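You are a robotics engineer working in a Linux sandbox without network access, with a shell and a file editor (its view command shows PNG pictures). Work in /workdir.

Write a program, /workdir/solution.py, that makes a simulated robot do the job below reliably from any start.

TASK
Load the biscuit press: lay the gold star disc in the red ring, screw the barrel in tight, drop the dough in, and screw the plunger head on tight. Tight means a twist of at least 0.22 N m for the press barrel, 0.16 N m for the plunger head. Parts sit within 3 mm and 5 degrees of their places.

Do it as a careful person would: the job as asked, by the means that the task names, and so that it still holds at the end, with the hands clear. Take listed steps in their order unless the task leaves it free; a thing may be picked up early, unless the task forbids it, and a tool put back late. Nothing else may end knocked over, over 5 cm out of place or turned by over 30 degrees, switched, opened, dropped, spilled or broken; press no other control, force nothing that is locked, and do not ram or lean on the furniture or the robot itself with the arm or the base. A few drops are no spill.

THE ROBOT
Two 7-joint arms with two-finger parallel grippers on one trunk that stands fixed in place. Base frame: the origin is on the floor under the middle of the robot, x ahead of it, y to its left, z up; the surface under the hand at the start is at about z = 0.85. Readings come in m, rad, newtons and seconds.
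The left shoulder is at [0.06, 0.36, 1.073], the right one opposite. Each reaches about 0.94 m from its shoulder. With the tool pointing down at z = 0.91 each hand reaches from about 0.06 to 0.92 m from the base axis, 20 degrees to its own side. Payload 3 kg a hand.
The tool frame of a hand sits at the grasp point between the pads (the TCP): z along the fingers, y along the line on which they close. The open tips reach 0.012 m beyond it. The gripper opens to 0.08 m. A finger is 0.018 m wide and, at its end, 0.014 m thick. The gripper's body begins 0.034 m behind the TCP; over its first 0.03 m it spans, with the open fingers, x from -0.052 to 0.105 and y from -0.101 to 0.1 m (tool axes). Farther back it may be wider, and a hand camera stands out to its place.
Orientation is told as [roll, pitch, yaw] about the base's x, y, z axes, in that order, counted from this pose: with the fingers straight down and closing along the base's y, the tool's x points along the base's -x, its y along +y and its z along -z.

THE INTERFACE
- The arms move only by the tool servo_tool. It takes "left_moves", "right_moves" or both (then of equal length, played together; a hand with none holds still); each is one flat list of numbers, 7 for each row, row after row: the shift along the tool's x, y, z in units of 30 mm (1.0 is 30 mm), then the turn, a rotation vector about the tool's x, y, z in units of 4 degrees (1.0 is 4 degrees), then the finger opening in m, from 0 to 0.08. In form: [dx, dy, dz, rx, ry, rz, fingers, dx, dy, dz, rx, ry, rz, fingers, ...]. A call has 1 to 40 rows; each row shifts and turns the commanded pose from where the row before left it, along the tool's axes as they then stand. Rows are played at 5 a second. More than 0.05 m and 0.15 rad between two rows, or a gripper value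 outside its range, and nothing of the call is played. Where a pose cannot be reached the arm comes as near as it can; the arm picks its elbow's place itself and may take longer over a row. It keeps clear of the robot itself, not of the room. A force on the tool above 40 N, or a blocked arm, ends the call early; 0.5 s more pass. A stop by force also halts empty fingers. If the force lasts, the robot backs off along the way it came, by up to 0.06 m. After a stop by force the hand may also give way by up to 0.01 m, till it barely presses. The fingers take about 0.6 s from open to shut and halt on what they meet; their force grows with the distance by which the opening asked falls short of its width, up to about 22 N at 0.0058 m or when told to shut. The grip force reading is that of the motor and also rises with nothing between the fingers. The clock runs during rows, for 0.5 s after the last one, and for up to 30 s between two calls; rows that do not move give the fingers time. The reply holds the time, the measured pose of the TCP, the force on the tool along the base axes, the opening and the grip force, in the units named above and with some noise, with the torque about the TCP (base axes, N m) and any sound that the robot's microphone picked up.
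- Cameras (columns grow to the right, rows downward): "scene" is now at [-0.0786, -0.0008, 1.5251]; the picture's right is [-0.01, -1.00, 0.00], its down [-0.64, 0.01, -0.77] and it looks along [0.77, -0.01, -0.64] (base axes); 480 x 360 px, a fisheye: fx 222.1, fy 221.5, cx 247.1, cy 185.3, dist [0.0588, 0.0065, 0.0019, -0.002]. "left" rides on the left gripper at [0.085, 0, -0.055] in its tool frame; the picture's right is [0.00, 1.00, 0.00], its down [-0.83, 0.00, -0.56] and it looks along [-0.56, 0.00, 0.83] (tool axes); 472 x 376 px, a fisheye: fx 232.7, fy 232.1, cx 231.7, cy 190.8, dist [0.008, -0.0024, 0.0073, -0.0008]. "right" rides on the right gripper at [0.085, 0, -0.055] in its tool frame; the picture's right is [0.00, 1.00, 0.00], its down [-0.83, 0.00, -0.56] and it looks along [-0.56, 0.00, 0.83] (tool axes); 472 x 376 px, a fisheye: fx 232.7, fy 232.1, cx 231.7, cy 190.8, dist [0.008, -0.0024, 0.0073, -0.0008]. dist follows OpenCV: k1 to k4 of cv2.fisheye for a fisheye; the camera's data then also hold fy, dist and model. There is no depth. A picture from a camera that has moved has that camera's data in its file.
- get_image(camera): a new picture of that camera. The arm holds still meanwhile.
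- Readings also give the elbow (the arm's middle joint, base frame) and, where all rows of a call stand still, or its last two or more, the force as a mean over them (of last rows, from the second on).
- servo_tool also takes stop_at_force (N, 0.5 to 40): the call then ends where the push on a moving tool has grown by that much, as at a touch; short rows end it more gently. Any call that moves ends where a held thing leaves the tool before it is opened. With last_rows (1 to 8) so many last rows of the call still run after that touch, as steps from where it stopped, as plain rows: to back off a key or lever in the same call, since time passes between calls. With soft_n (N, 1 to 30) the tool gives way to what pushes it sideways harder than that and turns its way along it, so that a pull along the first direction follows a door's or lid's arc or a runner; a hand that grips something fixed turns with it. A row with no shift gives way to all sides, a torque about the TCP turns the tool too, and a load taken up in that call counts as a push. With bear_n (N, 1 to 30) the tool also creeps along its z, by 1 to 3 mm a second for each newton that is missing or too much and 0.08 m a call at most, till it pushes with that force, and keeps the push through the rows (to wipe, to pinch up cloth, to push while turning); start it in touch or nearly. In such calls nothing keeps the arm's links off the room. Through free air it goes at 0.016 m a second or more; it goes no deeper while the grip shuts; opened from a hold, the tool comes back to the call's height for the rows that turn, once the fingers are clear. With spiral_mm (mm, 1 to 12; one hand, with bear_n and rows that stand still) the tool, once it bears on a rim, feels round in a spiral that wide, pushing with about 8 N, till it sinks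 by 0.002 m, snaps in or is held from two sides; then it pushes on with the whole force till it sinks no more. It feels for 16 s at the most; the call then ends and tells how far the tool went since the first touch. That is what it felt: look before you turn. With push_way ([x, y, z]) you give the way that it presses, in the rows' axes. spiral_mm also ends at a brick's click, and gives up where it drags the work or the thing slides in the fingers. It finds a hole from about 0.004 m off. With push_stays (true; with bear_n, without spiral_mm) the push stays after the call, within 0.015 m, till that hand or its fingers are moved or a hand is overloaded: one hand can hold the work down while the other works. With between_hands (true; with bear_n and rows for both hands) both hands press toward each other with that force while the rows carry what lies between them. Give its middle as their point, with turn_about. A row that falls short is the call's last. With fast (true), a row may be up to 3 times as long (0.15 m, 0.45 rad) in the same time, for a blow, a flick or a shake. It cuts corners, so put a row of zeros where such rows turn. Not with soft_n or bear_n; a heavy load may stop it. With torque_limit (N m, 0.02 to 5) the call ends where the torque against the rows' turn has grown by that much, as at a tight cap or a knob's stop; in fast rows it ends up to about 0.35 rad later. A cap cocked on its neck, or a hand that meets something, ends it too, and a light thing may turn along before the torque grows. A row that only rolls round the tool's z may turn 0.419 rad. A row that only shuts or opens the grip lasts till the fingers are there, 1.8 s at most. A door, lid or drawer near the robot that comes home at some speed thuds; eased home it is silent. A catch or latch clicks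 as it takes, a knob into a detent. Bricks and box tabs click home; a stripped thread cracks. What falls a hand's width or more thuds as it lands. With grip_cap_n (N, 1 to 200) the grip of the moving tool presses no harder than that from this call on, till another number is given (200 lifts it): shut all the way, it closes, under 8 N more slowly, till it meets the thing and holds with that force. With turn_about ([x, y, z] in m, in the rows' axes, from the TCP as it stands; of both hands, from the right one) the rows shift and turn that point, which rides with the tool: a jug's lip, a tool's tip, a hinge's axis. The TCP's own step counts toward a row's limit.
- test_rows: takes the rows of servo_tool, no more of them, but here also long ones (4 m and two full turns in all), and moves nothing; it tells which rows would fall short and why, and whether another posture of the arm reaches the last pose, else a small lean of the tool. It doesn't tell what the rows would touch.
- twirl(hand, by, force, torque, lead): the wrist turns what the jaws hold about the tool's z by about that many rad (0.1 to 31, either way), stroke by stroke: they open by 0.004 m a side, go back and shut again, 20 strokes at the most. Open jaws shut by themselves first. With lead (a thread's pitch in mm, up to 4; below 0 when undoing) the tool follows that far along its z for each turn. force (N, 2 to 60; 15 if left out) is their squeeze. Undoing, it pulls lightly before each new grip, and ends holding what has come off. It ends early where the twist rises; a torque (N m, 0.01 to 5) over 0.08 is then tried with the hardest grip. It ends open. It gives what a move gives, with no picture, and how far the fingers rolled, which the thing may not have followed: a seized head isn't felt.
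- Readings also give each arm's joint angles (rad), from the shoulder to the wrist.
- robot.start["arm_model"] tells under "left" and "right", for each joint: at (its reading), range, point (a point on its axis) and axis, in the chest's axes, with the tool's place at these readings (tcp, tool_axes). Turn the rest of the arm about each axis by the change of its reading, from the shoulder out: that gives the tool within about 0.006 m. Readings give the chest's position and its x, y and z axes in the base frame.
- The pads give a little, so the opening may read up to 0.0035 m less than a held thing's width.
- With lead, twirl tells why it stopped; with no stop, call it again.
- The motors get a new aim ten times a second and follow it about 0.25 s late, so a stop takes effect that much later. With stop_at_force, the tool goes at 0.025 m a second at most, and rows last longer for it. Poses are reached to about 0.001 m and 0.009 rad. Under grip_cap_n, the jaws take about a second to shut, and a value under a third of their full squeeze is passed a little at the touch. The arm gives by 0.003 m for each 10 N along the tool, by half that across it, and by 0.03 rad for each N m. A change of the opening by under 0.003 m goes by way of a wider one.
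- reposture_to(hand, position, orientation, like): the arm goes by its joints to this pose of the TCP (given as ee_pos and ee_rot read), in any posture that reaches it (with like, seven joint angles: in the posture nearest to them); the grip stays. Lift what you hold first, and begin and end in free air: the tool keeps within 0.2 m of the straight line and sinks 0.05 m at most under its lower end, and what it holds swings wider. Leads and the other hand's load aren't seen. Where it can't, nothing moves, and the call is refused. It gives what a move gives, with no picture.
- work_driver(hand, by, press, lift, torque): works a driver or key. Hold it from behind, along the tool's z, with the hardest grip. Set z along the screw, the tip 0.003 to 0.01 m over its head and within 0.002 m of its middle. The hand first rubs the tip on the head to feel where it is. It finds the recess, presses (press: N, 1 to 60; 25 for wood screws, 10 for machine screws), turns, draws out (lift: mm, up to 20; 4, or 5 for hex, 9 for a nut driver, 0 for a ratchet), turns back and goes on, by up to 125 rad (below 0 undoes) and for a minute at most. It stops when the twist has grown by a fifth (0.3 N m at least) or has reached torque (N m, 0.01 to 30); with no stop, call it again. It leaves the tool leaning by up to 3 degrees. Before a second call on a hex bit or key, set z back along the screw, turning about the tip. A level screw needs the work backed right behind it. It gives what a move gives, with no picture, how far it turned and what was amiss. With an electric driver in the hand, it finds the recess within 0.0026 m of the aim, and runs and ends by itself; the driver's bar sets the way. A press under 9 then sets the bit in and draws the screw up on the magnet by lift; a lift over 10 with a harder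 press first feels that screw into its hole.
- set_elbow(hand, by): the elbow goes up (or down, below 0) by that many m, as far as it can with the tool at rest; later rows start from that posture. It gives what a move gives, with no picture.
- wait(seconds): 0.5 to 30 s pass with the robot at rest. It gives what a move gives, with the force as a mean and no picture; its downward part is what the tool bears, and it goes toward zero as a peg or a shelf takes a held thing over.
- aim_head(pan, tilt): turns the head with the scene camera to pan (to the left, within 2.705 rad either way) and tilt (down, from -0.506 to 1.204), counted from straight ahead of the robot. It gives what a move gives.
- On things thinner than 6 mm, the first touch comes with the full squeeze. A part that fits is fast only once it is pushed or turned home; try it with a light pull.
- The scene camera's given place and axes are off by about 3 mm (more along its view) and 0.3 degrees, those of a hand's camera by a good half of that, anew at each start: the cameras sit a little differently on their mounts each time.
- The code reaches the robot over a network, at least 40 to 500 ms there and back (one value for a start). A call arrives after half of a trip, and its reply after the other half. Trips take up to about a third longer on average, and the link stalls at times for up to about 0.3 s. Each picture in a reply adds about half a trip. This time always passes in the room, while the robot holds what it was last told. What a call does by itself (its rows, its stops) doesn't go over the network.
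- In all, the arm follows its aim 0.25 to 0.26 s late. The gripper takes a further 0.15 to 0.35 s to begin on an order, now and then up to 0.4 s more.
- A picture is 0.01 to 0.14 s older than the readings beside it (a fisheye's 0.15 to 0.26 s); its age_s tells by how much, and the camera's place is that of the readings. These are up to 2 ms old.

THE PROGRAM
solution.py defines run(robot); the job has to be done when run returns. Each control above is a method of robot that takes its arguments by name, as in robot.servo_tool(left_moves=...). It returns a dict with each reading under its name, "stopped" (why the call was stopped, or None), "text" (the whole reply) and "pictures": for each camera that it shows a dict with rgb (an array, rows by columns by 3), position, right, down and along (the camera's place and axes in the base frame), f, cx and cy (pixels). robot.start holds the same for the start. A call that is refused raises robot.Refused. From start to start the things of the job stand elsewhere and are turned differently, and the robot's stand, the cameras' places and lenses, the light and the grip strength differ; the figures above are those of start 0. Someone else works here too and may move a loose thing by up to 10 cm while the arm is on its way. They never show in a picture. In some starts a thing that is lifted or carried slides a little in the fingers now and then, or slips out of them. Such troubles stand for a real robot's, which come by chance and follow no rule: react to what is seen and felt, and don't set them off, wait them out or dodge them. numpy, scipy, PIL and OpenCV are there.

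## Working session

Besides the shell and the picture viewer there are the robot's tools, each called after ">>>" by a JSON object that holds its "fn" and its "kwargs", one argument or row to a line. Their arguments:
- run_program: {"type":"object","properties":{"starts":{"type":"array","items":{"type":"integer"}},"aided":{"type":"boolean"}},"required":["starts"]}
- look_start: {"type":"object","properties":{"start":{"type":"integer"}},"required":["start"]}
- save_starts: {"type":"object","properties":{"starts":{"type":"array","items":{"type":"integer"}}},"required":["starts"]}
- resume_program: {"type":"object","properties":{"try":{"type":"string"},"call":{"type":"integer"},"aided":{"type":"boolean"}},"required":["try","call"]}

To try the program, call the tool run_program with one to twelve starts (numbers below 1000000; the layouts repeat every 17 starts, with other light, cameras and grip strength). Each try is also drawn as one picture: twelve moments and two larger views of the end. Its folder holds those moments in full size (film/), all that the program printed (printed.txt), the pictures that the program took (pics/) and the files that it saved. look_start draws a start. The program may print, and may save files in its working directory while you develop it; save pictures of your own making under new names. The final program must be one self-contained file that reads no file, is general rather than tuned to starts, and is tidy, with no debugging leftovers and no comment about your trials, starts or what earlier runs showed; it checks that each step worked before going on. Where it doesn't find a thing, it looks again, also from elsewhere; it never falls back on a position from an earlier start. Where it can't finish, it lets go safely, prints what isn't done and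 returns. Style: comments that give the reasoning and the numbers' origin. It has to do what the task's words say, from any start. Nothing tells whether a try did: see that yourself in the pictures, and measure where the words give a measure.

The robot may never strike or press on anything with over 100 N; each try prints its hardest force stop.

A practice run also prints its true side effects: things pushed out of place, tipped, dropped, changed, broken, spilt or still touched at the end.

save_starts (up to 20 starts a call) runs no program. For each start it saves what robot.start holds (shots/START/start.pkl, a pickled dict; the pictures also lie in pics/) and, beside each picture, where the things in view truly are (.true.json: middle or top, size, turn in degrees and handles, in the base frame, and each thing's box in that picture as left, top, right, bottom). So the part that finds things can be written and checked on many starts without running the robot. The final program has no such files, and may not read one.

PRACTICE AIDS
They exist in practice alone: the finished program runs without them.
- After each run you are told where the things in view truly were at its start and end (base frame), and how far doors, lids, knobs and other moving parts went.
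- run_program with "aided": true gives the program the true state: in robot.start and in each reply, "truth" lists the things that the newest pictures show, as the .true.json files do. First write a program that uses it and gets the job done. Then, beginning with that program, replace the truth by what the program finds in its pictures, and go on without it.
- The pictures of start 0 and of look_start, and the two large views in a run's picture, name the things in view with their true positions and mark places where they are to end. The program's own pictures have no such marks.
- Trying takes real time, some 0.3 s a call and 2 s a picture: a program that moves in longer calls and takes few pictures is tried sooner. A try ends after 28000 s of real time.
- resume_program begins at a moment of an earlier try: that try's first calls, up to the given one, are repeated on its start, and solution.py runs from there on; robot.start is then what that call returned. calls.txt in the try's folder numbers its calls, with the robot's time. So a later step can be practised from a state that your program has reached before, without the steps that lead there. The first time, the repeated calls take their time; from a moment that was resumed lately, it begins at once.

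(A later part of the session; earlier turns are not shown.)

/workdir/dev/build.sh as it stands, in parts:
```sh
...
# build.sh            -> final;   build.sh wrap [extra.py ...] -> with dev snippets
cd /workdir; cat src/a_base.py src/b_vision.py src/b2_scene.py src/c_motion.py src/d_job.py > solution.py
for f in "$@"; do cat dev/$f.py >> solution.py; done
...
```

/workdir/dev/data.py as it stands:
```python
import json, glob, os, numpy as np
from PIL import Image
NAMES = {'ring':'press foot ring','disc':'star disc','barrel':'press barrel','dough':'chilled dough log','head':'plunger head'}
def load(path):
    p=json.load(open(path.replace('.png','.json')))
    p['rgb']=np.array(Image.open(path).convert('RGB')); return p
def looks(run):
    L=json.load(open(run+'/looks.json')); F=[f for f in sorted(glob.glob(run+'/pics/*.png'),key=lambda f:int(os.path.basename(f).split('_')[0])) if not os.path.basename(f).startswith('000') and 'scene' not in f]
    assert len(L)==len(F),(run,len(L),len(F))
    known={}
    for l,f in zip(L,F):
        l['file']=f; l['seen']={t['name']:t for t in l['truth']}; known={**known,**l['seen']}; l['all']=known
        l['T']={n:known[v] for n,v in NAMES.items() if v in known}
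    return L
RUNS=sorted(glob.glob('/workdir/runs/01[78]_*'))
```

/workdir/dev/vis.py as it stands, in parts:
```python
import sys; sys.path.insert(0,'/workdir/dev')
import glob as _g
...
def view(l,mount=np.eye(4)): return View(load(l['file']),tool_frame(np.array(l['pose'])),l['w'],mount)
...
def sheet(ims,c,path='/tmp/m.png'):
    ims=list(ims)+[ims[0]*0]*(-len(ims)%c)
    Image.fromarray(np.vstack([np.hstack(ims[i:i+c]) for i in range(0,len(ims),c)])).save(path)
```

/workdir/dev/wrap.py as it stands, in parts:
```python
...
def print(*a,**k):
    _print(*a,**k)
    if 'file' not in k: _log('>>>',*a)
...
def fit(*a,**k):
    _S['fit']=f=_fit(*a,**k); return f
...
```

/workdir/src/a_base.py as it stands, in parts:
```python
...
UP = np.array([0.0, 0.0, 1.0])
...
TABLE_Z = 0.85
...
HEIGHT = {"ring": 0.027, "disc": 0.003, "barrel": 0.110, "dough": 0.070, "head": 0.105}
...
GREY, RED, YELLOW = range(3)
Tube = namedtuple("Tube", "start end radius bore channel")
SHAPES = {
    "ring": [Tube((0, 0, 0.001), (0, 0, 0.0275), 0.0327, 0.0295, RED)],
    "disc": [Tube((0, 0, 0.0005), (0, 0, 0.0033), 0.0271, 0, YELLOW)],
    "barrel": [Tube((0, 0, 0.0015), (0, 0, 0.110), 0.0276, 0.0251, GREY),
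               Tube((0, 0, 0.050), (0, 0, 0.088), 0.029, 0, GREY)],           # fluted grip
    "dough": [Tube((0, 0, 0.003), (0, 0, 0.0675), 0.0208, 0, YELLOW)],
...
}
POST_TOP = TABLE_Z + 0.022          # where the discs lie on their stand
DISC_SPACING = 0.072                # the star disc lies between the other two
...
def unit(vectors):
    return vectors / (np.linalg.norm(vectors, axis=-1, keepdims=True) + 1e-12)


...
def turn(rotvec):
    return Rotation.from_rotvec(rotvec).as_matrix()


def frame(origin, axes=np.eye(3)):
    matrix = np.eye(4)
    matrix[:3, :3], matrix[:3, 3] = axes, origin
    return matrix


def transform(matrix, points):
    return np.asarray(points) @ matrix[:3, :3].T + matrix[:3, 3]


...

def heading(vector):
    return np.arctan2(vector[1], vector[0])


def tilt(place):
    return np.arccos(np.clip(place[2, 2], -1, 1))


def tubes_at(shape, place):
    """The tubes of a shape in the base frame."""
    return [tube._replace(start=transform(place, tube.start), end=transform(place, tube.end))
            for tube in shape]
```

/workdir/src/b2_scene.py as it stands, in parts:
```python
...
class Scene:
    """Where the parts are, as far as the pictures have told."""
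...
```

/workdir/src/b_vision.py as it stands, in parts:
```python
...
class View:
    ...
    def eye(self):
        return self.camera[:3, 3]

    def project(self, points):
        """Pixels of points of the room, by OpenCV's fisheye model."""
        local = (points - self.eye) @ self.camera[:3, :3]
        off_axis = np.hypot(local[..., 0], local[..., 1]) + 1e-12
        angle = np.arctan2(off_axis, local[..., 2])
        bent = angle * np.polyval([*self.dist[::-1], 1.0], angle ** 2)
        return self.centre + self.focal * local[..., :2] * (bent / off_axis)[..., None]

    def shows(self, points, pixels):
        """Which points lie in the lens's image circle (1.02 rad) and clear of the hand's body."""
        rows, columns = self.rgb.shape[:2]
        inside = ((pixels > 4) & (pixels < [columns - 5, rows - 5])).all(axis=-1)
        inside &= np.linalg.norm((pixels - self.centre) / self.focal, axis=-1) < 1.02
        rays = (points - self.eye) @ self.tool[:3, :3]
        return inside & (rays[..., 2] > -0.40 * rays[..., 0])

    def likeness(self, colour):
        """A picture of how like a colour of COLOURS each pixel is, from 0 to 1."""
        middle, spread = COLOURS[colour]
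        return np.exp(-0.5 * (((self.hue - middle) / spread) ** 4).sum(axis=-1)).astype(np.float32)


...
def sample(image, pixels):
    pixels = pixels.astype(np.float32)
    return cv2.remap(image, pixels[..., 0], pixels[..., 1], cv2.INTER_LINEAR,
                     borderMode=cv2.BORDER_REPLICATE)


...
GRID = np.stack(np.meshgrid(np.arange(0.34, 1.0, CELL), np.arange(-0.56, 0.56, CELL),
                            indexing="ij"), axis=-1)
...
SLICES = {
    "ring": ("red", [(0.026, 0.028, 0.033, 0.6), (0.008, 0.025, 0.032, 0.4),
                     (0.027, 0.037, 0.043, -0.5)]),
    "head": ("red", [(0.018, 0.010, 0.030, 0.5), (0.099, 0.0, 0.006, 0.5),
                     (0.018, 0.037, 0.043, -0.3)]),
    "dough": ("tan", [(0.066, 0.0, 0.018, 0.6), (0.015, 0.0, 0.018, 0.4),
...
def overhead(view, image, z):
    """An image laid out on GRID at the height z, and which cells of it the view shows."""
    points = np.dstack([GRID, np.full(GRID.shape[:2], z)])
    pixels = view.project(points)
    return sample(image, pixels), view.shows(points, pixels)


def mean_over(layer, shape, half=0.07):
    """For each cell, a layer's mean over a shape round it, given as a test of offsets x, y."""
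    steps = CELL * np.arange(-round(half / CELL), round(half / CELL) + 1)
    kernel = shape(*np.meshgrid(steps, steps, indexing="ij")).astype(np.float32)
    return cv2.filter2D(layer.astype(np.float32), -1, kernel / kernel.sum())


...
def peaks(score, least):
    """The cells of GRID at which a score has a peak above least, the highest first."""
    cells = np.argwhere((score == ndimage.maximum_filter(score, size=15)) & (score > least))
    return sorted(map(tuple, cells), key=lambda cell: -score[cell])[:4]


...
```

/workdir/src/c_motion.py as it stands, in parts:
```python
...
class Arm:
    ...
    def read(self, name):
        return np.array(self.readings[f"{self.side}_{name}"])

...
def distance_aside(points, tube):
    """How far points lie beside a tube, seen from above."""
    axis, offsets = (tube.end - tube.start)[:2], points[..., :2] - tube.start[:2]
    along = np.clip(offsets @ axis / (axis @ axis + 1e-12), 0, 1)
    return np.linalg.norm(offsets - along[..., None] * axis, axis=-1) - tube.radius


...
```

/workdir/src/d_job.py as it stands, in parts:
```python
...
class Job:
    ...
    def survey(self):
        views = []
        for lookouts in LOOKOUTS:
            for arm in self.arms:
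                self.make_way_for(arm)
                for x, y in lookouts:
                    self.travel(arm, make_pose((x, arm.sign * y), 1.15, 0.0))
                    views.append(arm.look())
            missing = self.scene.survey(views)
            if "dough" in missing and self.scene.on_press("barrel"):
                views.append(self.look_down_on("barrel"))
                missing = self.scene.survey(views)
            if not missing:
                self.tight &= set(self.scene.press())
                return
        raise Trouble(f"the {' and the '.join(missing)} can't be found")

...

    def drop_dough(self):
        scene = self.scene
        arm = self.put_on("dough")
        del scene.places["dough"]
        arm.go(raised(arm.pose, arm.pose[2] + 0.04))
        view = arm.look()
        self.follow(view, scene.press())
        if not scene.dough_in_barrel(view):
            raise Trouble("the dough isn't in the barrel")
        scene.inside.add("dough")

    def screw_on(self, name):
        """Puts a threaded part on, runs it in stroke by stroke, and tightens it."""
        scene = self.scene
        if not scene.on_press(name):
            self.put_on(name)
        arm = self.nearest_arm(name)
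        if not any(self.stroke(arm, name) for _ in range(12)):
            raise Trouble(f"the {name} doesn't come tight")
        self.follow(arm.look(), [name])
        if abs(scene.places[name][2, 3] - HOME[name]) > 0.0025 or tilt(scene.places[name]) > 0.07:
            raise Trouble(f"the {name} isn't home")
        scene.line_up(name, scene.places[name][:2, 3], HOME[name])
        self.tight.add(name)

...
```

View /tmp/m.png

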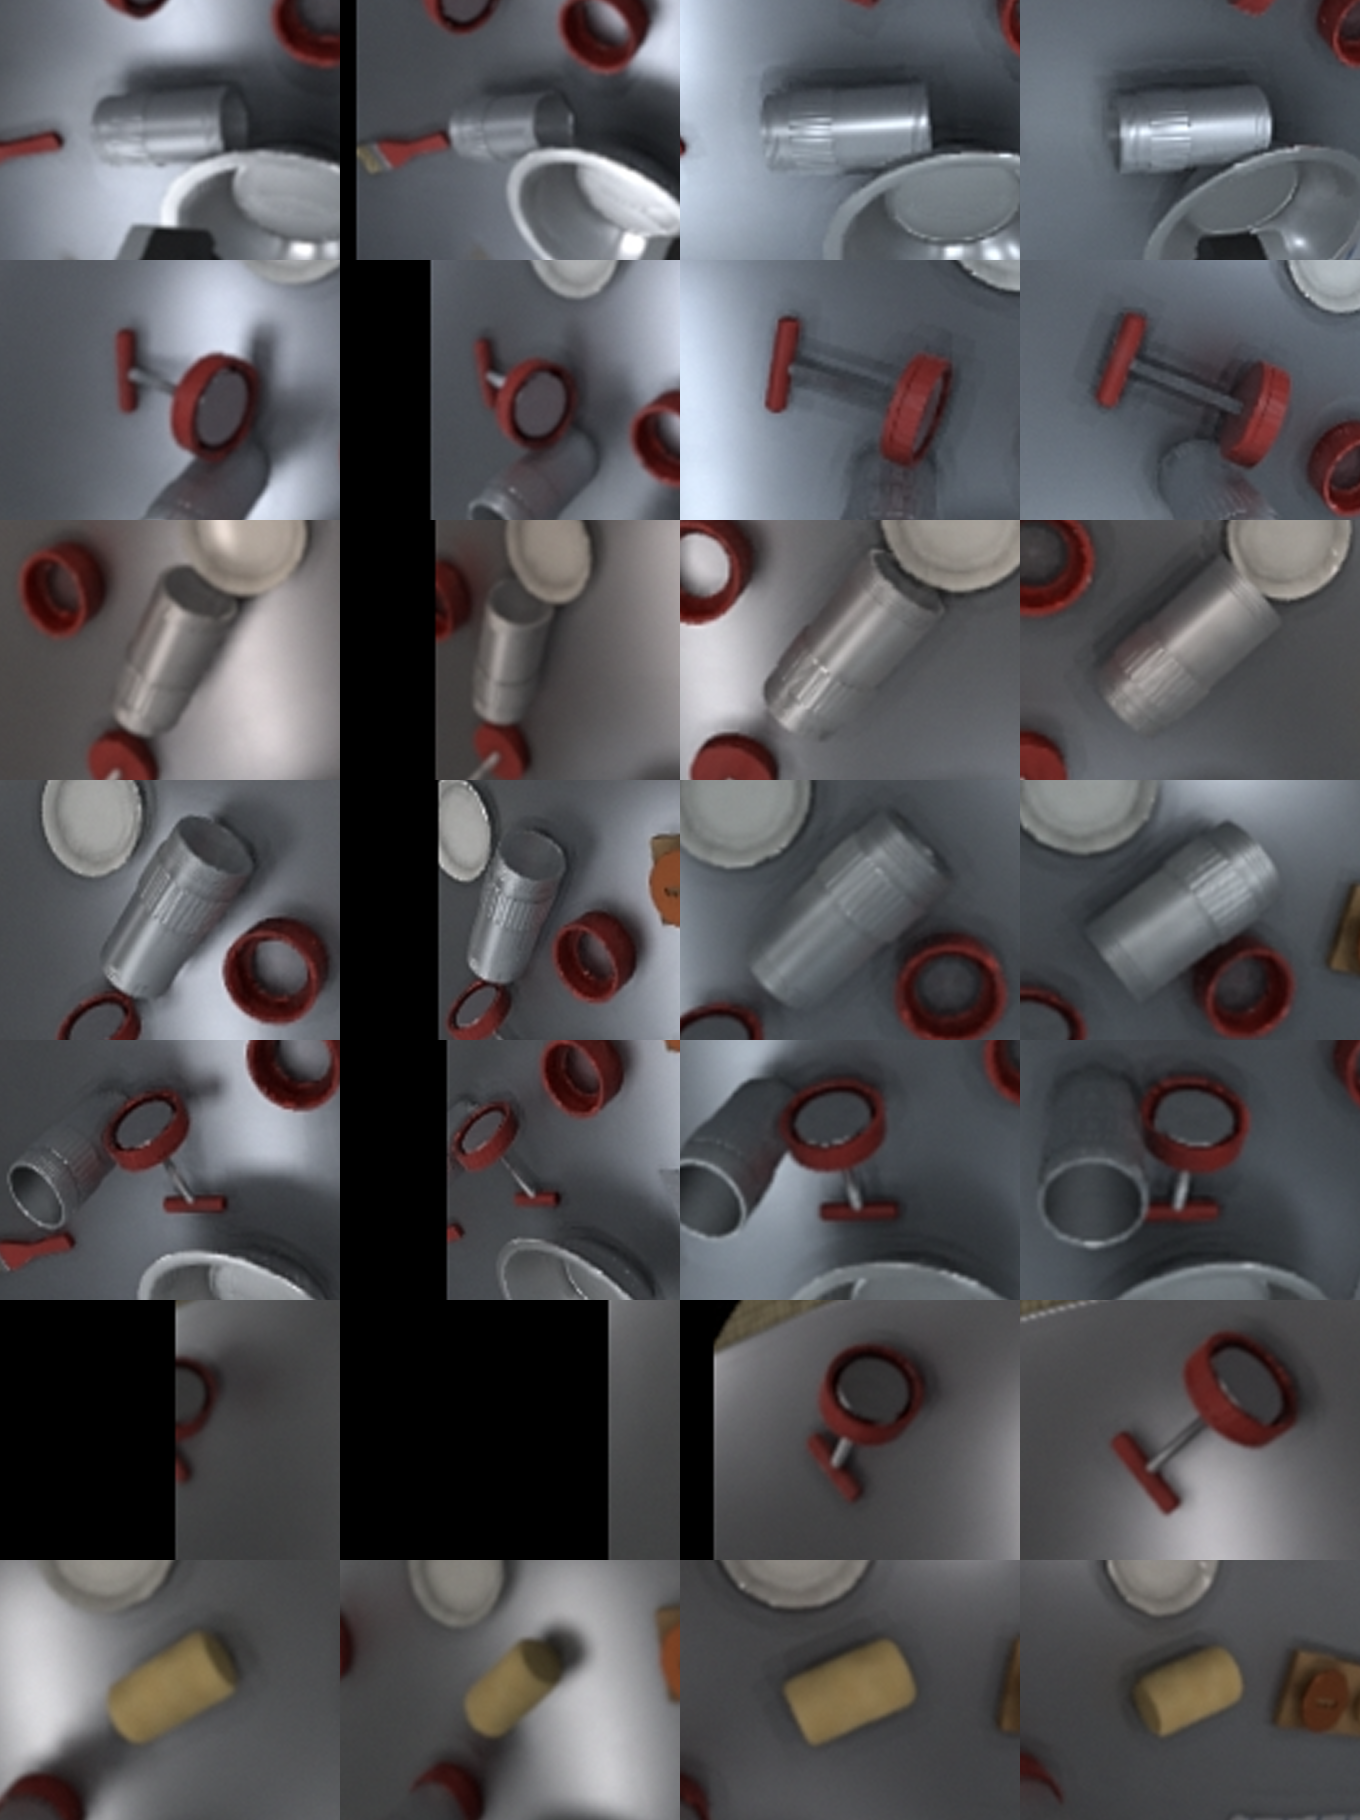

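```bash
cd /workdir; cat > /tmp/a.py <<'E'
import sys; sys.path.insert(0,'/workdir/dev')
exec(open('/workdir/dev/vis.py').read())
ims=[]
def crop(l):
    v=view(l); b=np.array(l['T']['barrel']['centre'])+[0,0,.055]; c=v.project(b); s=60/np.linalg.norm(v.project(b+v.camera[:3,0]*.0275)-c)
    M=np.array([[s,0,90-s*c[0]],[0,s,90-s*c[1]]]); im=cv2.warpAffine(load(l['file'])['rgb'],M,(180,180),flags=cv2.INTER_CUBIC)
    d=v.eye-b; cv2.putText(im,'%d %.2f'%(np.degrees(np.arctan2(np.hypot(*d[:2]),d[2])),np.linalg.norm(d)),(2,12),0,.4,(0,255,0)); return im
for run in ['019_start0','021_start4','021_start7','021_start14','023_start20','023_start22','023_start25','023_start27']:
    L=looks('/workdir/runs/'+run)
    i=[k for k,l in enumerate(L) if l['tag']=='screw_on'][0]
    j=[k for k,l in enumerate(L) if l['tag']=='drop_dough']
    row=[crop(L[i-2]),crop(L[i-1]),crop(L[i])]
    if j: row+=[crop(L[j[0]])]+[crop(l) for l in L[j[0]:] if l['tag']=='survey'][:4]
    else: row+=[crop(l) for l in L if l['tag']=='look_down_on'][:1]+[crop(l) for l in L[i:] if l['tag']=='survey'][:4]
    ims+=(row+[row[0]*0]*8)[:8]
sheet(ims,8)
E
python /tmp/a.py
```

```text
(no output)
```

View /tmp/m.png

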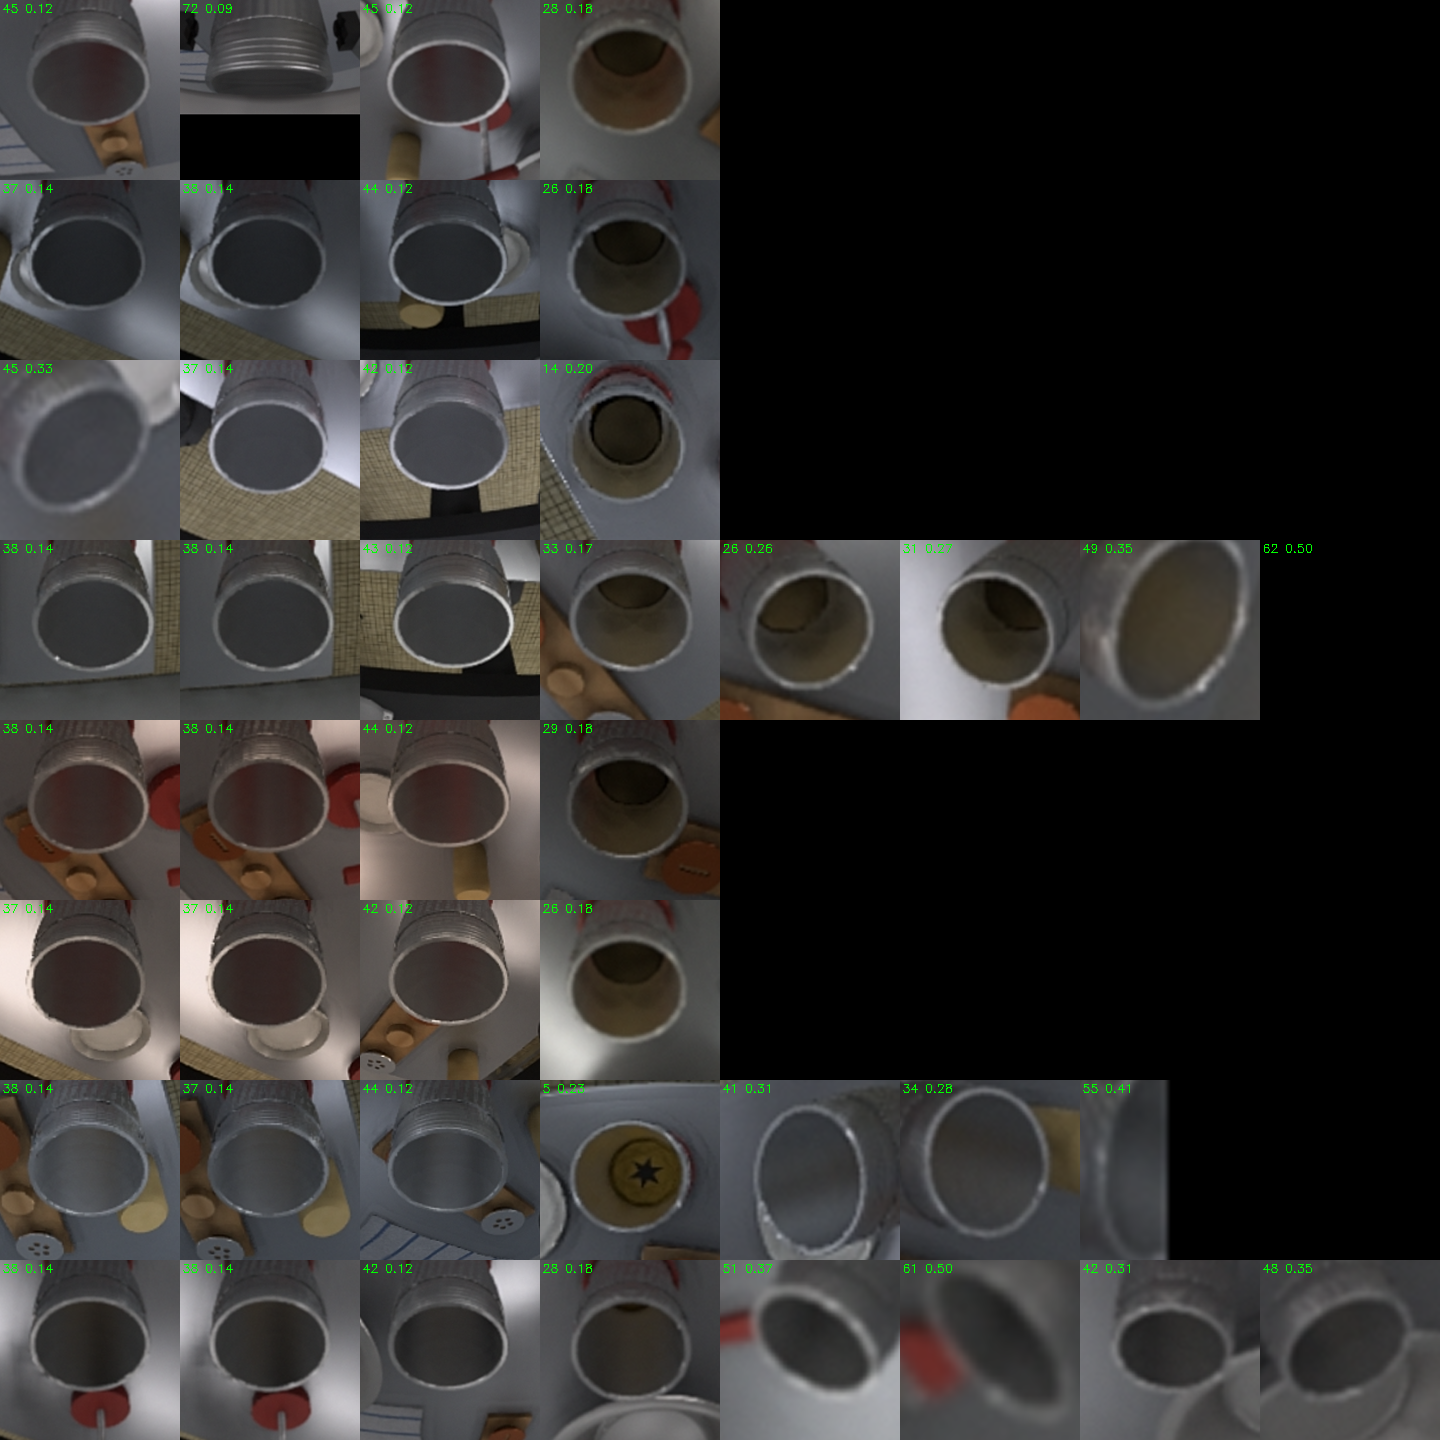

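```bash
cd /workdir; python - <<'E'
p='src/a_base.py'; s=open(p).read()
def rep(a,b,cnt=1):
    global s
    assert s.count(a)==cnt,(a,s.count(a)); s=s.replace(a,b)
rep('''def heading(vector):''','''def lying(name, xy, yaw):
    """The place of a fallen part with its middle over xy, its top towards yaw and its x level."""
    height, angle = LYING[name]
    axes = Rotation.from_euler("ZYZ", [yaw, angle, np.pi / 2]).as_matrix()
    return frame(np.r_[xy - axes[:2, 2] * HEIGHT[name] / 2, TABLE_Z + height], axes)


def heading(vector):''')
rep('''def tubes_at(shape''','''def fallen(place):
    return tilt(place) > np.pi / 4


def tubes_at(shape''')
rep('''POST_TOP =''','''# How a fallen part lies: its foot's height and its tilt. The head rests on its cap and handle.
LYING = {"barrel": (0.028, np.pi / 2), "dough": (0.021, np.pi / 2), "head": (0.0364, 1.873)}

POST_TOP =''')
open(p,'w').write(s)
E
cat > dev/t_lying.py <<'E'
import sys; sys.path.insert(0,'/workdir/dev')
exec(open('/workdir/dev/vis.py').read())
import time
HEADINGS=np.radians(np.arange(0,360,12))
BARS={"dough":[(0.021,0,0.031,0.017,1.0),(0.021,0,0.050,0.040,-0.0)],
      "head":[(0.008,0.044,0.004,0.027,0.5),(0.060,-0.033,0.005,0.016,0.5),(0.010,0.016,0.012,0.03,-0.3)],
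      "barrel":[(0.04,0,0.05,0.026,1.0)]}
def lying_score(view,name,bare):
    score=np.zeros((len(HEADINGS),*GRID.shape[:2]),np.float32)
    image=np.log(view.channels[GREY]+0.3) if name=='barrel' else view.likeness(SLICES[name][0])
    for height,along,hl,hw,weight in BARS[name]:
        layer,shown=overhead(view,image,TABLE_Z+height)
        gx,gy=np.gradient(layer)
        for k,yaw in enumerate(HEADINGS):
            c,s=np.cos(yaw),np.sin(yaw)
            if name=='barrel':
                layer=(np.minimum(np.abs(c*gy-s*gx)/0.02,1)-np.minimum(np.abs(c*gx+s*gy)/0.02,1))*bare
            score[k]+=weight*mean_over(np.where(shown,layer,weight<0),lambda x,y:(np.abs(c*x+s*y-along)<=hl)&(np.abs(c*y-s*x)<=hw))
    return score
cases=[]
for run in sorted(glob.glob('/workdir/runs/022_*'))+['/workdir/runs/023_start27']:
    L=looks(run)
    groups=[i for i in range(len(L)-3) if all(l['tag'] in('run','survey') for l in L[i:i+4]) and [l['cam'] for l in L[i:i+4]]==['left']*2+['right']*2]
    V=lambda i:[view(l,np.eye(4) if l['mount'] is None else np.array(l['mount'])) for l in L[i:i+4]]
    sc=Scene(); sc.survey(V(0)); bare=sc.free>0
    for n in LYING:
        g=[i for i in groups if L[i+3]['T'][n]['tilt']>45]
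        for i in sorted(set(g[:1]+g[-1:])):
            vs=V(i); t=L[i+3]['T'][n]; t0=time.time()
            S=np.sort([lying_score(v,n,bare) for v in vs],axis=0)[-2:].mean(0); best=S.max(0)
            print(run[-12:],n,i,t['centre'],t['yaw'],'%.1fs'%(time.time()-t0))
            for cell in peaks(best,0.15):
                yaw=HEADINGS[S[:,cell[0],cell[1]].argmax()]; p=lying(n,GRID[cell],yaw)
                f=fit(vs,tubes_at(SHAPES[n],p),[],frame(np.r_[GRID[cell],TABLE_Z]),[.008,.008,0,0,0,.15],reach=0.012)
                q=f.shift@p
                print('    score %.2f'%best[cell],(GRID[cell]-t['centre'][:2])*1000,int(np.degrees(yaw)),'sup %.2f'%f.support,(transform(q,(0,0,HEIGHT[n]/2))-t['centre'])*1000,int(np.degrees(heading(q[:,2]))))
E
python dev/t_lying.py
```

```text
/022_start10 barrel 26 [0.762, -0.114, 0.878] 5.0 4.0s
    score 0.52 [-42.  -4.] 96 sup 0.15 [-43.8   -5.35   0.  ] 93
    score 0.51 [-134. -222.] 0 sup 0.03 [-133.83 -217.68    0.  ] 1
    score 0.48 [-56.  44.] 96 sup 0.16 [-45.08  45.09   0.  ] 93
    score 0.47 [-82. -70.] 168 sup 0.14 [-90.1  -60.49   0.  ] -179
/022_start10 barrel 38 [0.762, -0.114, 0.878] 5.0 3.8s
    score 0.53 [-136. -220.] 0 sup 0.03 [-138.28 -214.5     0.  ] -2
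    score 0.52 [-42.  -4.] 96 sup 0.17 [-43.28  -4.73   0.  ] 95
    score 0.48 [-56.  42.] 96 sup 0.16 [-46.85  45.85   0.  ] 94
    score 0.46 [-82. -74.] 168 sup 0.15 [-90.54 -65.01   0.  ] 175
/022_start10 head 16 [0.619, -0.133, 0.871] 166.0 8.0s
    score 1.00 [ 1. -1.] 252 sup 0.85 [-0.25  0.74 -0.23] -104
    score 0.70 [23. 99.] 252 sup 0.22 [31.25 99.56 -0.23] -112
    score 0.70 [ 35. 137.] 48 sup 0.11 [ 45.37 130.1   -0.23] 51
    score 0.64 [ 169. -207.] 324 sup 0.11 [ 174.14 -208.31   -0.23] -33
/022_start10 head 38 [0.617, -0.134, 0.871] 166.0 8.0s
    score 1.00 [1. 0.] 252 sup 0.89 [-0.46  0.56 -0.23] -104
    score 0.70 [41. 92.] 252 sup 0.19 [34.05 98.98 -0.23] -114
    score 0.66 [ 45. 132.] 36 sup 0.08 [ 47.76 133.95  -0.23] 40
    score 0.64 [ 171. -208.] 312 sup 0.14 [ 169.91 -215.8    -0.23] -48
/022_start11 barrel 19 [0.642, -0.15, 0.878] -131.0 4.4s
    score 0.58 [10. -6.] 144 sup 0.54 [ 1.29 -0.66  0.  ] 139
    score 0.58 [24. 16.] 144 sup 0.29 [12.97 16.81  0.  ] 151
    score 0.56 [ 22. 116.] 168 sup 0.07 [  9.57 118.46   0.  ] 170
    score 0.56 [ -12. -190.] 0 sup 0.03 [ -10.1  -187.45    0.  ] 0
/022_start11 barrel 32 [0.627, -0.169, 0.878] -130.0 3.8s
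    score 0.60 [11. -3.] 144 sup 0.57 [ 0.9  -0.42  0.  ] 140
    score 0.56 [   7. -173.] 0 sup 0.03 [   4.19 -169.96    0.  ] 0
    score 0.43 [135.   9.] 132 sup 0.04 [130.82   1.51   0.  ] 130
    score 0.40 [  -1. -259.] 168 sup 0.02 [   0.77 -261.87    0.  ] 167
s/022_start5 barrel 20 [0.584, -0.125, 0.878] -137.0 2.5s
    score 0.58 [ 6. -7.] 132 sup 0.47 [ 0.93 -0.26  0.  ] 133
    score 0.52 [  50. -233.] 0 sup 0.03 [  50.33 -228.55    0.  ] 0
    score 0.41 [-82.  87.] 48 sup 0.06 [-85.38  89.44   0.  ] 46
    score 0.41 [  28. -321.] 168 sup 0.02 [  24.91 -322.23    0.  ] 172
s/022_start5 barrel 33 [0.584, -0.125, 0.878] -137.0 2.5s
    score 0.57 [ 6. -9.] 132 sup 0.49 [ 1.05 -0.44  0.  ] 133
    score 0.52 [  44. -235.] 0 sup 0.02 [  45.32 -230.3     0.  ] 0
    score 0.41 [-84.  87.] 48 sup 0.08 [-88.23  87.55   0.  ] 34
    score 0.41 [  28. -323.] 168 sup 0.03 [  27.89 -328.69    0.  ] 173
s/022_start5 head 13 [0.706, -0.21, 0.871] 89.0 5.1s
    score 0.96 [0. 4.] 0 sup 0.82 [-0.92 -0.89 -0.23] -1
    score 0.67 [  88. -272.] 312 sup 0.14 [  94.03 -274.66   -0.23] -44
    score 0.66 [-92. 150.] 312 sup 0.10 [-91.28 144.17  -0.23] -46
    score 0.63 [-54.  66.] 108 sup 0.18 [-53.04  62.61  -0.23] 110
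s/022_start5 head 33 [0.708, -0.215, 0.871] 88.0 5.7s
    score 0.96 [0. 3.] 0 sup 0.87 [-0.69 -0.69 -0.23] -2
    score 0.68 [  86. -269.] 312 sup 0.13 [  91.55 -270.16   -0.23] -44
    score 0.64 [-54.  85.] 96 sup 0.11 [-51.37  80.68  -0.23] 101
    score 0.63 [-84. 167.] 312 sup 0.11 [-81.89 163.53  -0.23] -52
/023_start27 dough 42 [0.609, 0.001, 0.871] 28.0 6.9s
    score 1.00 [1. 1.] 300 sup 0.82 [-0.19 -0.34  0.  ] -61
    score 0.22 [299. 419.] 24 sup 0.13 [304.54 411.58   0.  ] 1
    score 0.22 [ 215. -431.] 108 sup 0.25 [ 228.25 -452.2     0.  ] 104
    score 0.20 [389. 447.] 84 sup 0.07 [413.27 447.45   0.  ] 87
/023_start27 dough 96 [0.609, 0.001, 0.871] 28.0 6.5s
    score 1.00 [-1.  1.] 300 sup 0.87 [-0.44  0.39  0.  ] -62
    score 0.27 [385. 473.] 0 sup 0.07 [393.14 491.39   0.  ] -1
    score 0.23 [319. 433.] 72 sup 0.05 [318.3  428.44   0.  ] 76
    score 0.19 [381. 553.] 96 sup 0.00 [379.62 553.74   0.  ] 95
/023_start27 head 90 [0.523, -0.391, 0.871] 32.0 8.3s
    score 0.90 [3. 1.] 300 sup 0.92 [-0.11  0.64 -0.23] -58
    score 0.67 [269.  61.] 312 sup 0.10 [270.76  57.6   -0.23] -40
    score 0.63 [149. 331.] 300 sup 0.07 [139.63 331.96  -0.23] -47
    score 0.50 [329.  89.] 192 sup 0.24 [330.13  94.6   -0.23] -167
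/023_start27 head 96 [0.523, -0.391, 0.871] 32.0 8.8s
    score 0.66 [159. 343.] 288 sup 0.08 [158.9  342.29  -0.23] -71
    score 0.66 [ 1. -1.] 300 sup 0.95 [ 0.37  0.72 -0.23] -57
    score 0.57 [255.  53.] 336 sup 0.07 [261.65  50.2   -0.23] -25
    score 0.53 [277.  73.] 288 sup 0.12 [263.23  84.21  -0.23] -71
```

```bash
cd /workdir; python - <<'E'
s=open('dev/t_lying.py').read()
s=s.replace("gx,gy=np.gradient(layer)","gx,gy=np.gradient(layer-cv2.GaussianBlur(layer,(0,0),SIG))")
s=s.replace("/0.02,1)","/TH,1)").replace("))*bare","))")
s=s.replace("cases=[]","SIG,TH=float(sys.argv[1]),float(sys.argv[2])").replace("for n in LYING:","for n in ['barrel']:").replace("g[:1]+g[-1:]","g[:1]")
s=s.replace("for cell in peaks(best,0.15):","for cell in sorted(map(tuple,np.argwhere((best==ndimage.maximum_filter(best,size=15)))),key=lambda c:-best[c])[:6]:")
open('/tmp/b.py','w').write(s)
E
(python /tmp/b.py 3 0.03 > /tmp/o1 & python /tmp/b.py 6 0.05 > /tmp/o2; wait); cat /tmp/o1; echo; cat /tmp/o2
```

```text
/022_start10 barrel 26 [0.762, -0.114, 0.878] 5.0 5.1s
    score 0.43 [ 34. 440.] 0 sup 0.12 [ 40.28 448.62   0.  ] -2
    score 0.42 [  20. -190.] 108 sup 0.14 [  16.5  -195.78    0.  ] 108
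    score 0.42 [  4. 418.] 180 sup 0.12 [  7.35 419.28   0.  ] -179
    score 0.42 [ 46. 420.] 180 sup 0.14 [ 47.31 419.34   0.  ] 179
    score 0.42 [  8. 376.] 180 sup 0.16 [ 14.08 371.95   0.  ] 179
    score 0.41 [ 38. 334.] 180 sup 0.12 [ 38.32 327.33   0.  ] 179
/022_start11 barrel 19 [0.642, -0.15, 0.878] -131.0 4.2s
    score 0.44 [164. 408.] 0 sup 0.14 [167.07 406.36   0.  ] -2
    score 0.43 [166. 366.] 180 sup 0.19 [174.14 362.15   0.  ] -178
    score 0.43 [198. 366.] 180 sup 0.18 [190.25 362.61   0.  ] 179
    score 0.42 [168. 432.] 0 sup 0.11 [177.32 439.21   0.  ] -1
    score 0.41 [ -2. -16.] 144 sup 0.39 [-3.26 -5.22  0.  ] 134
    score 0.41 [270. 232.] 12 sup 0.17 [276.09 241.27   0.  ] 18
s/022_start5 barrel 20 [0.584, -0.125, 0.878] -137.0 4.1s
    score 0.45 [222. 299.] 0 sup 0.15 [219.94 287.65   0.  ] -3
    score 0.45 [248. 333.] 0 sup 0.12 [246.63 329.54   0.  ] -3
    score 0.44 [180. 297.] 0 sup 0.19 [178.74 287.32   0.  ] -3
    score 0.43 [190. 109.] 0 sup 0.19 [187.56 102.63   0.  ] -5
    score 0.42 [ -8. -19.] 132 sup 0.23 [-12.27 -11.     0.  ] 123
    score 0.42 [218. 189.] 180 sup 0.13 [218.66 186.29   0.  ] 179

/022_start10 barrel 26 [0.762, -0.114, 0.878] 5.0 5.4s
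    score 0.39 [ 60. 412.] 0 sup 0.17 [ 59.94 409.52   0.  ] 5
    score 0.39 [ 24. 430.] 0 sup 0.14 [ 13.57 418.48   0.  ] 1
    score 0.39 [-28.  -6.] 96 sup 0.21 [-21.46  -5.52   0.  ] 93
    score 0.38 [  22. -176.] 96 sup 0.18 [  27.94 -186.42    0.  ] 81
    score 0.37 [2. 0.] 96 sup 0.51 [ 0.39 -2.32  0.  ] 94
    score 0.36 [  8. 374.] 180 sup 0.17 [ 14.2  371.91   0.  ] 179
/022_start11 barrel 19 [0.642, -0.15, 0.878] -131.0 4.5s
    score 0.43 [  0. -14.] 144 sup 0.53 [ 1.23 -0.71  0.  ] 139
    score 0.42 [218. 404.] 0 sup 0.18 [217.94 400.44   0.  ] 3
    score 0.39 [268. 234.] 0 sup 0.13 [272.1  233.15   0.  ] -3
    score 0.38 [256. 158.] 36 sup 0.10 [256.69 155.82   0.  ] 39
    score 0.38 [230. 234.] 180 sup 0.14 [221.36 238.87   0.  ] 178
    score 0.37 [188. 366.] 180 sup 0.18 [185.42 362.43   0.  ] 179
s/022_start5 barrel 20 [0.584, -0.125, 0.878] -137.0 3.9s
    score 0.41 [224. 297.] 0 sup 0.14 [222.41 286.76   0.  ] -4
    score 0.40 [ -6. -19.] 132 sup 0.26 [-6.67 -7.67  0.  ] 129
    score 0.40 [326. -53.] 144 sup 0.16 [324.16 -48.18   0.  ] 160
    score 0.38 [262. 337.] 0 sup 0.12 [263.81 331.14   0.  ] -5
    score 0.36 [ 202. -317.] 96 sup 0.20 [ 205.68 -326.01    0.  ] 89
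    score 0.36 [196. 109.] 0 sup 0.19 [187.72 103.33   0.  ] -4
```

```bash
cd /workdir; cat > /tmp/b.py <<'E'
import sys; sys.path.insert(0,'/workdir/dev')
exec(open('/workdir/dev/vis.py').read())
import time
HEADINGS=np.radians(np.arange(0,180,7.5))
D,TH=float(sys.argv[1]),float(sys.argv[2])
def barrel_score(view,yaw):
    axes=lying('barrel',np.zeros(2),yaw)[:3,:3]; axis=axes[:,2]; R=0.028
    centres=np.dstack([GRID,np.full(GRID.shape[:2],TABLE_Z+R)])[::2,::2]
    out=unit(np.cross(axis,view.eye-centres))
    def edge(points,way):
        a,b=(view.project(points+s*way) for s in (-D,D))
        return np.minimum(np.abs(sample(view.channels[GREY],a)-sample(view.channels[GREY],b))/TH,1)*view.shows(points,a)
    sides=np.sqrt(edge(centres+R*out,out)*edge(centres-R*out,out)) if len(sys.argv)>3 else (edge(centres+R*out,out)+edge(centres-R*out,out))/2
    ends=np.mean([edge(centres+turn(a*axis)@(R*UP),axis) for a in (-0.9,0,0.9)],axis=0)
    sides,ends=(cv2.resize(l,GRID.shape[1::-1]) for l in (sides,ends))
    c,s=axis[:2]
    A=mean_over(sides,lambda x,y:(np.abs(c*x+s*y)<.052)&(np.abs(c*y-s*x)<.002))
    B=[mean_over(ends,lambda x,y:np.hypot(x-k*c,y-k*s)<.002) for k in (-.055,.055)]
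    C=mean_over(ends,lambda x,y:(np.abs(c*x+s*y)<.04)&(np.abs(c*y-s*x)<.002))
    return 0.6*A+0.4*np.sqrt(np.abs(B[0]*B[1]))-0.6*C
for run in sorted(glob.glob('/workdir/runs/022_*')):
    L=looks(run)
    groups=[i for i in range(len(L)-3) if all(l['tag'] in('run','survey') for l in L[i:i+4]) and [l['cam'] for l in L[i:i+4]]==['left']*2+['right']*2]
    V=lambda i:[view(l,np.eye(4) if l['mount'] is None else np.array(l['mount'])) for l in L[i:i+4]]
    n='barrel'
    g=[i for i in groups if L[i+3]['T'][n]['tilt']>45]
    for i in g[:1]:
            vs=V(i); t=L[i+3]['T'][n]; t0=time.time()
            S=np.stack([np.mean([barrel_score(v,y) for v in vs],axis=0) for y in HEADINGS]); best=S.max(0)
            print(run[-12:],n,i,t['centre'],t['yaw'],'%.1fs'%(time.time()-t0))
            for cell in peaks(best,0.1):
                yaw=HEADINGS[S[:,cell[0],cell[1]].argmax()]; p=lying(n,GRID[cell],yaw)
                f=fit(vs,tubes_at(SHAPES[n],p),[],frame(np.r_[GRID[cell],TABLE_Z]),[.008,.008,0,0,0,.15],reach=0.008)
                q=f.shift@p
                print('    score %.2f'%best[cell],(GRID[cell]-t['centre'][:2])*1000,int(np.degrees(yaw)),'sup %.2f'%f.support,(transform(q,(0,0,HEIGHT[n]/2))-t['centre'])*1000,int(np.degrees(heading(q[:,2]))))
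E
(python /tmp/b.py 0.003 0.15 > /tmp/o1 & python /tmp/b.py 0.003 0.15 g > /tmp/o2; wait); cat /tmp/o1; echo; cat /tmp/o2
```

```text
/022_start10 barrel 26 [0.762, -0.114, 0.878] 5.0 11.9s
    score 0.59 [0. 2.] 97 sup 0.52 [ 0.44 -2.32  0.  ] 94
    score 0.50 [74. 56.] 82 sup 0.20 [75.68 54.1   0.  ] 86
    score 0.47 [66. 88.] 75 sup 0.25 [66.53 85.99  0.  ] 78
    score 0.46 [ 94. 368.] 0 sup 0.22 [ 96.4  364.24   0.  ] 3
/022_start11 barrel 19 [0.642, -0.15, 0.878] -131.0 11.7s
    score 0.58 [0. 0.] 142 sup 0.54 [ 1.24 -0.69  0.  ] 139
    score 0.50 [356.  80.] 172 sup 0.19 [359.19  74.74   0.  ] 164
    score 0.49 [254. 258.] 0 sup 0.17 [259.49 258.73   0.  ] 0
    score 0.48 [182. 258.] 0 sup 0.18 [182.9  257.84   0.  ] -1
s/022_start5 barrel 20 [0.584, -0.125, 0.878] -137.0 12.1s
    score 0.62 [0. 1.] 135 sup 0.47 [ 0.93 -0.28  0.  ] 133
    score 0.49 [222. 281.] 0 sup 0.16 [225.54 281.25   0.  ] 2
    score 0.47 [266. 281.] 0 sup 0.18 [265.43 280.73   0.  ] 0
    score 0.46 [194. 281.] 0 sup 0.17 [191.24 281.08   0.  ] 3

/022_start10 barrel 26 [0.762, -0.114, 0.878] 5.0 12.1s
    score 0.56 [0. 2.] 97 sup 0.52 [ 0.44 -2.32  0.  ] 94
    score 0.44 [74. 56.] 82 sup 0.20 [75.68 54.1   0.  ] 86
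    score 0.43 [66. 88.] 75 sup 0.25 [66.53 85.99  0.  ] 78
    score 0.42 [ 42. 422.] 0 sup 0.14 [ 43.4 419.3   0. ] 0
/022_start11 barrel 19 [0.642, -0.15, 0.878] -131.0 11.9s
    score 0.55 [0. 0.] 142 sup 0.54 [ 1.24 -0.69  0.  ] 139
    score 0.45 [356.  82.] 172 sup 0.18 [359.31  75.91   0.  ] 166
    score 0.43 [254. 258.] 0 sup 0.17 [259.49 258.73   0.  ] 0
    score 0.43 [182. 260.] 0 sup 0.18 [183.33 257.89   0.  ] -1
s/022_start5 barrel 20 [0.584, -0.125, 0.878] -137.0 11.9s
    score 0.60 [0. 1.] 135 sup 0.47 [ 0.93 -0.28  0.  ] 133
    score 0.45 [222. 281.] 0 sup 0.16 [225.54 281.25   0.  ] 2
    score 0.43 [264. 281.] 0 sup 0.17 [265.21 280.69   0.  ] 0
    score 0.42 [194. 281.] 0 sup 0.17 [191.24 281.08   0.  ] 3
```

```bash
cd /workdir; cat > dev/t_lying.py <<'E'
import sys; sys.path.insert(0,'/workdir/dev')
exec(open('/workdir/dev/vis.py').read())
import time
def lying_score(view, tube):
    """For each cell, how much the view looks as if a lying tube, given from that cell, were there."""
    half = np.linalg.norm(tube.end - tube.start) / 2
    axis = (tube.end - tube.start) / (2 * half)
    middles = np.dstack([GRID, 0 * GRID[..., 0]])[::2, ::2] + (tube.start + tube.end) / 2

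    def edge(offset, way):
        points = middles + tube.radius * offset
        before, after = (view.project(points + step * way) for step in (-0.003, 0.003))
        image = view.channels[tube.channel]
        contrast = np.minimum(np.abs(sample(image, before) - sample(image, after)) / 0.15, 1)
        return cv2.resize(contrast * view.shows(points, before), GRID.shape[1::-1])

    def along(layer, first, last):
        stretch = Tube(first * axis, last * axis, 0.002, 0, None)
        return mean_over(layer, lambda x, y: distance_aside(np.dstack([x, y]), stretch) < 0)

    out = unit(np.cross(axis, view.eye - middles))
    sides = np.sqrt(edge(out, out) * edge(-out, out))
    cross = np.mean([edge(turn(angle * axis) @ UP, axis) for angle in (-0.9, 0, 0.9)], axis=0)
    ends = np.sqrt(np.abs(along(cross, -half, -half) * along(cross, half, half)))
    return 0.6 * along(sides, -half, half) + 0.4 * ends - 0.6 * along(cross, -0.7 * half, 0.7 * half)

for run in sorted(glob.glob('/workdir/runs/022_*'))+['/workdir/runs/023_start27']:
  L=looks(run)
  groups=[i for i in range(len(L)-3) if all(l['tag'] in('run','survey') for l in L[i:i+4]) and [l['cam'] for l in L[i:i+4]]==['left']*2+['right']*2]
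  V=lambda i:[view(l,np.eye(4) if l['mount'] is None else np.array(l['mount'])) for l in L[i:i+4]]
  for n in sys.argv[1:]:
    g=[i for i in groups if L[i+3]['T'][n]['tilt']>45]
    for i in g[:1]:
            vs=V(i); t=L[i+3]['T'][n]; t0=time.time()
            HEADINGS=np.radians(np.arange(0,360 if n=='head' else 180,7.5))
            S=np.stack([np.mean([lying_score(v,tubes_at(SHAPES[n],lying(n,np.zeros(2),y))[-1 if n=='head' else 0]) for v in vs],axis=0) for y in HEADINGS]); best=S.max(0)
            print(run[-12:],n,i,t['centre'],t['yaw'],'%.1fs'%(time.time()-t0))
            for cell in peaks(best,0.1):
                yaw=HEADINGS[S[:,cell[0],cell[1]].argmax()]; p=lying(n,GRID[cell],yaw)
                f=fit(vs,tubes_at(SHAPES[n],p),[],frame(np.r_[GRID[cell],TABLE_Z]),[.008,.008,0,0,0,.15],reach=0.008)
                q=f.shift@p
                print('    score %.2f'%best[cell],(GRID[cell]-t['centre'][:2])*1000,int(np.degrees(yaw)),'sup %.2f'%f.support,(transform(q,(0,0,HEIGHT[n]/2))-t['centre'])*1000,int(np.degrees(heading(q[:,2]))))
E
(python dev/t_lying.py barrel dough > /tmp/o1 & python dev/t_lying.py head > /tmp/o2; wait); cat /tmp/o1; echo; cat /tmp/o2
```

```text
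/022_start10 barrel 26 [0.762, -0.114, 0.878] 5.0 22.1s
    score 0.59 [0. 0.] 97 sup 0.52 [ 0.42 -2.33  0.  ] 94
    score 0.45 [74. 56.] 82 sup 0.20 [75.68 54.1   0.  ] 86
    score 0.42 [-4. 44.] 97 sup 0.23 [-3.99 43.34  0.  ] 95
    score 0.41 [ 38. 422.] 0 sup 0.14 [ 40.04 419.22   0.  ] 0
/022_start11 barrel 19 [0.642, -0.15, 0.878] -131.0 24.3s
    score 0.56 [2. 0.] 142 sup 0.53 [ 1.25 -0.67  0.  ] 139
    score 0.46 [354.  68.] 172 sup 0.16 [357.29  64.72   0.  ] 167
    score 0.44 [254. 258.] 0 sup 0.17 [259.49 258.73   0.  ] 0
    score 0.44 [356. 100.] 0 sup 0.20 [350.03  99.22   0.  ] -8
s/022_start5 barrel 20 [0.584, -0.125, 0.878] -137.0 21.2s
    score 0.62 [ 2. -1.] 135 sup 0.47 [ 0.93 -0.29  0.  ] 133
    score 0.45 [222. 281.] 0 sup 0.16 [225.54 281.25   0.  ] 2
    score 0.41 [ 280. -133.] 0 sup 0.24 [ 284.48 -133.98    0.  ] -1
    score 0.40 [ 36. -33.] 135 sup 0.17 [ 34.28 -36.19   0.  ] 135
/023_start27 dough 42 [0.609, 0.001, 0.871] 28.0 24.0s
    score 0.81 [1. 1.] 119 sup 0.82 [ 0.07 -0.78  0.  ] 118
    score 0.36 [-15. 147.] 172 sup 0.13 [-18.72 137.65   0.  ] 167
    score 0.30 [-15. 181.] 172 sup 0.13 [-19.56 168.46   0.  ] -178
    score 0.28 [-15. 237.] 172 sup 0.14 [-16.97 240.58   0.  ] 163

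/022_start10 head 16 [0.619, -0.133, 0.871] 166.0 45.3s
    score 0.85 [-23. -85.] 75 sup 0.36 [-22.64 -85.65  -0.23] 75
    score 0.85 [1. 1.] 255 sup 0.86 [-0.24  0.74 -0.23] -104
    score 0.62 [ 245. -221.] 180 sup 0.23 [ 238.56 -219.67   -0.23] -179
    score 0.62 [ 157. -221.] 0 sup 0.19 [ 149.93 -221.7    -0.23] 0
s/022_start5 head 13 [0.706, -0.21, 0.871] 89.0 46.0s
    score 0.74 [2. 0.] 0 sup 0.82 [-0.92 -0.89 -0.23] -1
    score 0.74 [90.  0.] 180 sup 0.30 [89.7  -0.63 -0.23] -177
    score 0.49 [  56. -228.] 14 sup 0.31 [  57.12 -230.56   -0.23] 12
    score 0.49 [-64. 114.] 127 sup 0.10 [-67.01 113.96  -0.23] 123
/023_start27 head 90 [0.523, -0.391, 0.871] 32.0 41.0s
    score 0.55 [251.  35.] 0 sup 0.18 [247.79  34.32  -0.23] 0
    score 0.55 [341.  35.] 180 sup 0.22 [336.16  34.76  -0.23] 179
    score 0.51 [203. 273.] 165 sup 0.11 [201.27 276.45  -0.23] 171
    score 0.50 [119. 295.] 345 sup 0.11 [114.68 292.01  -0.23] -8
```

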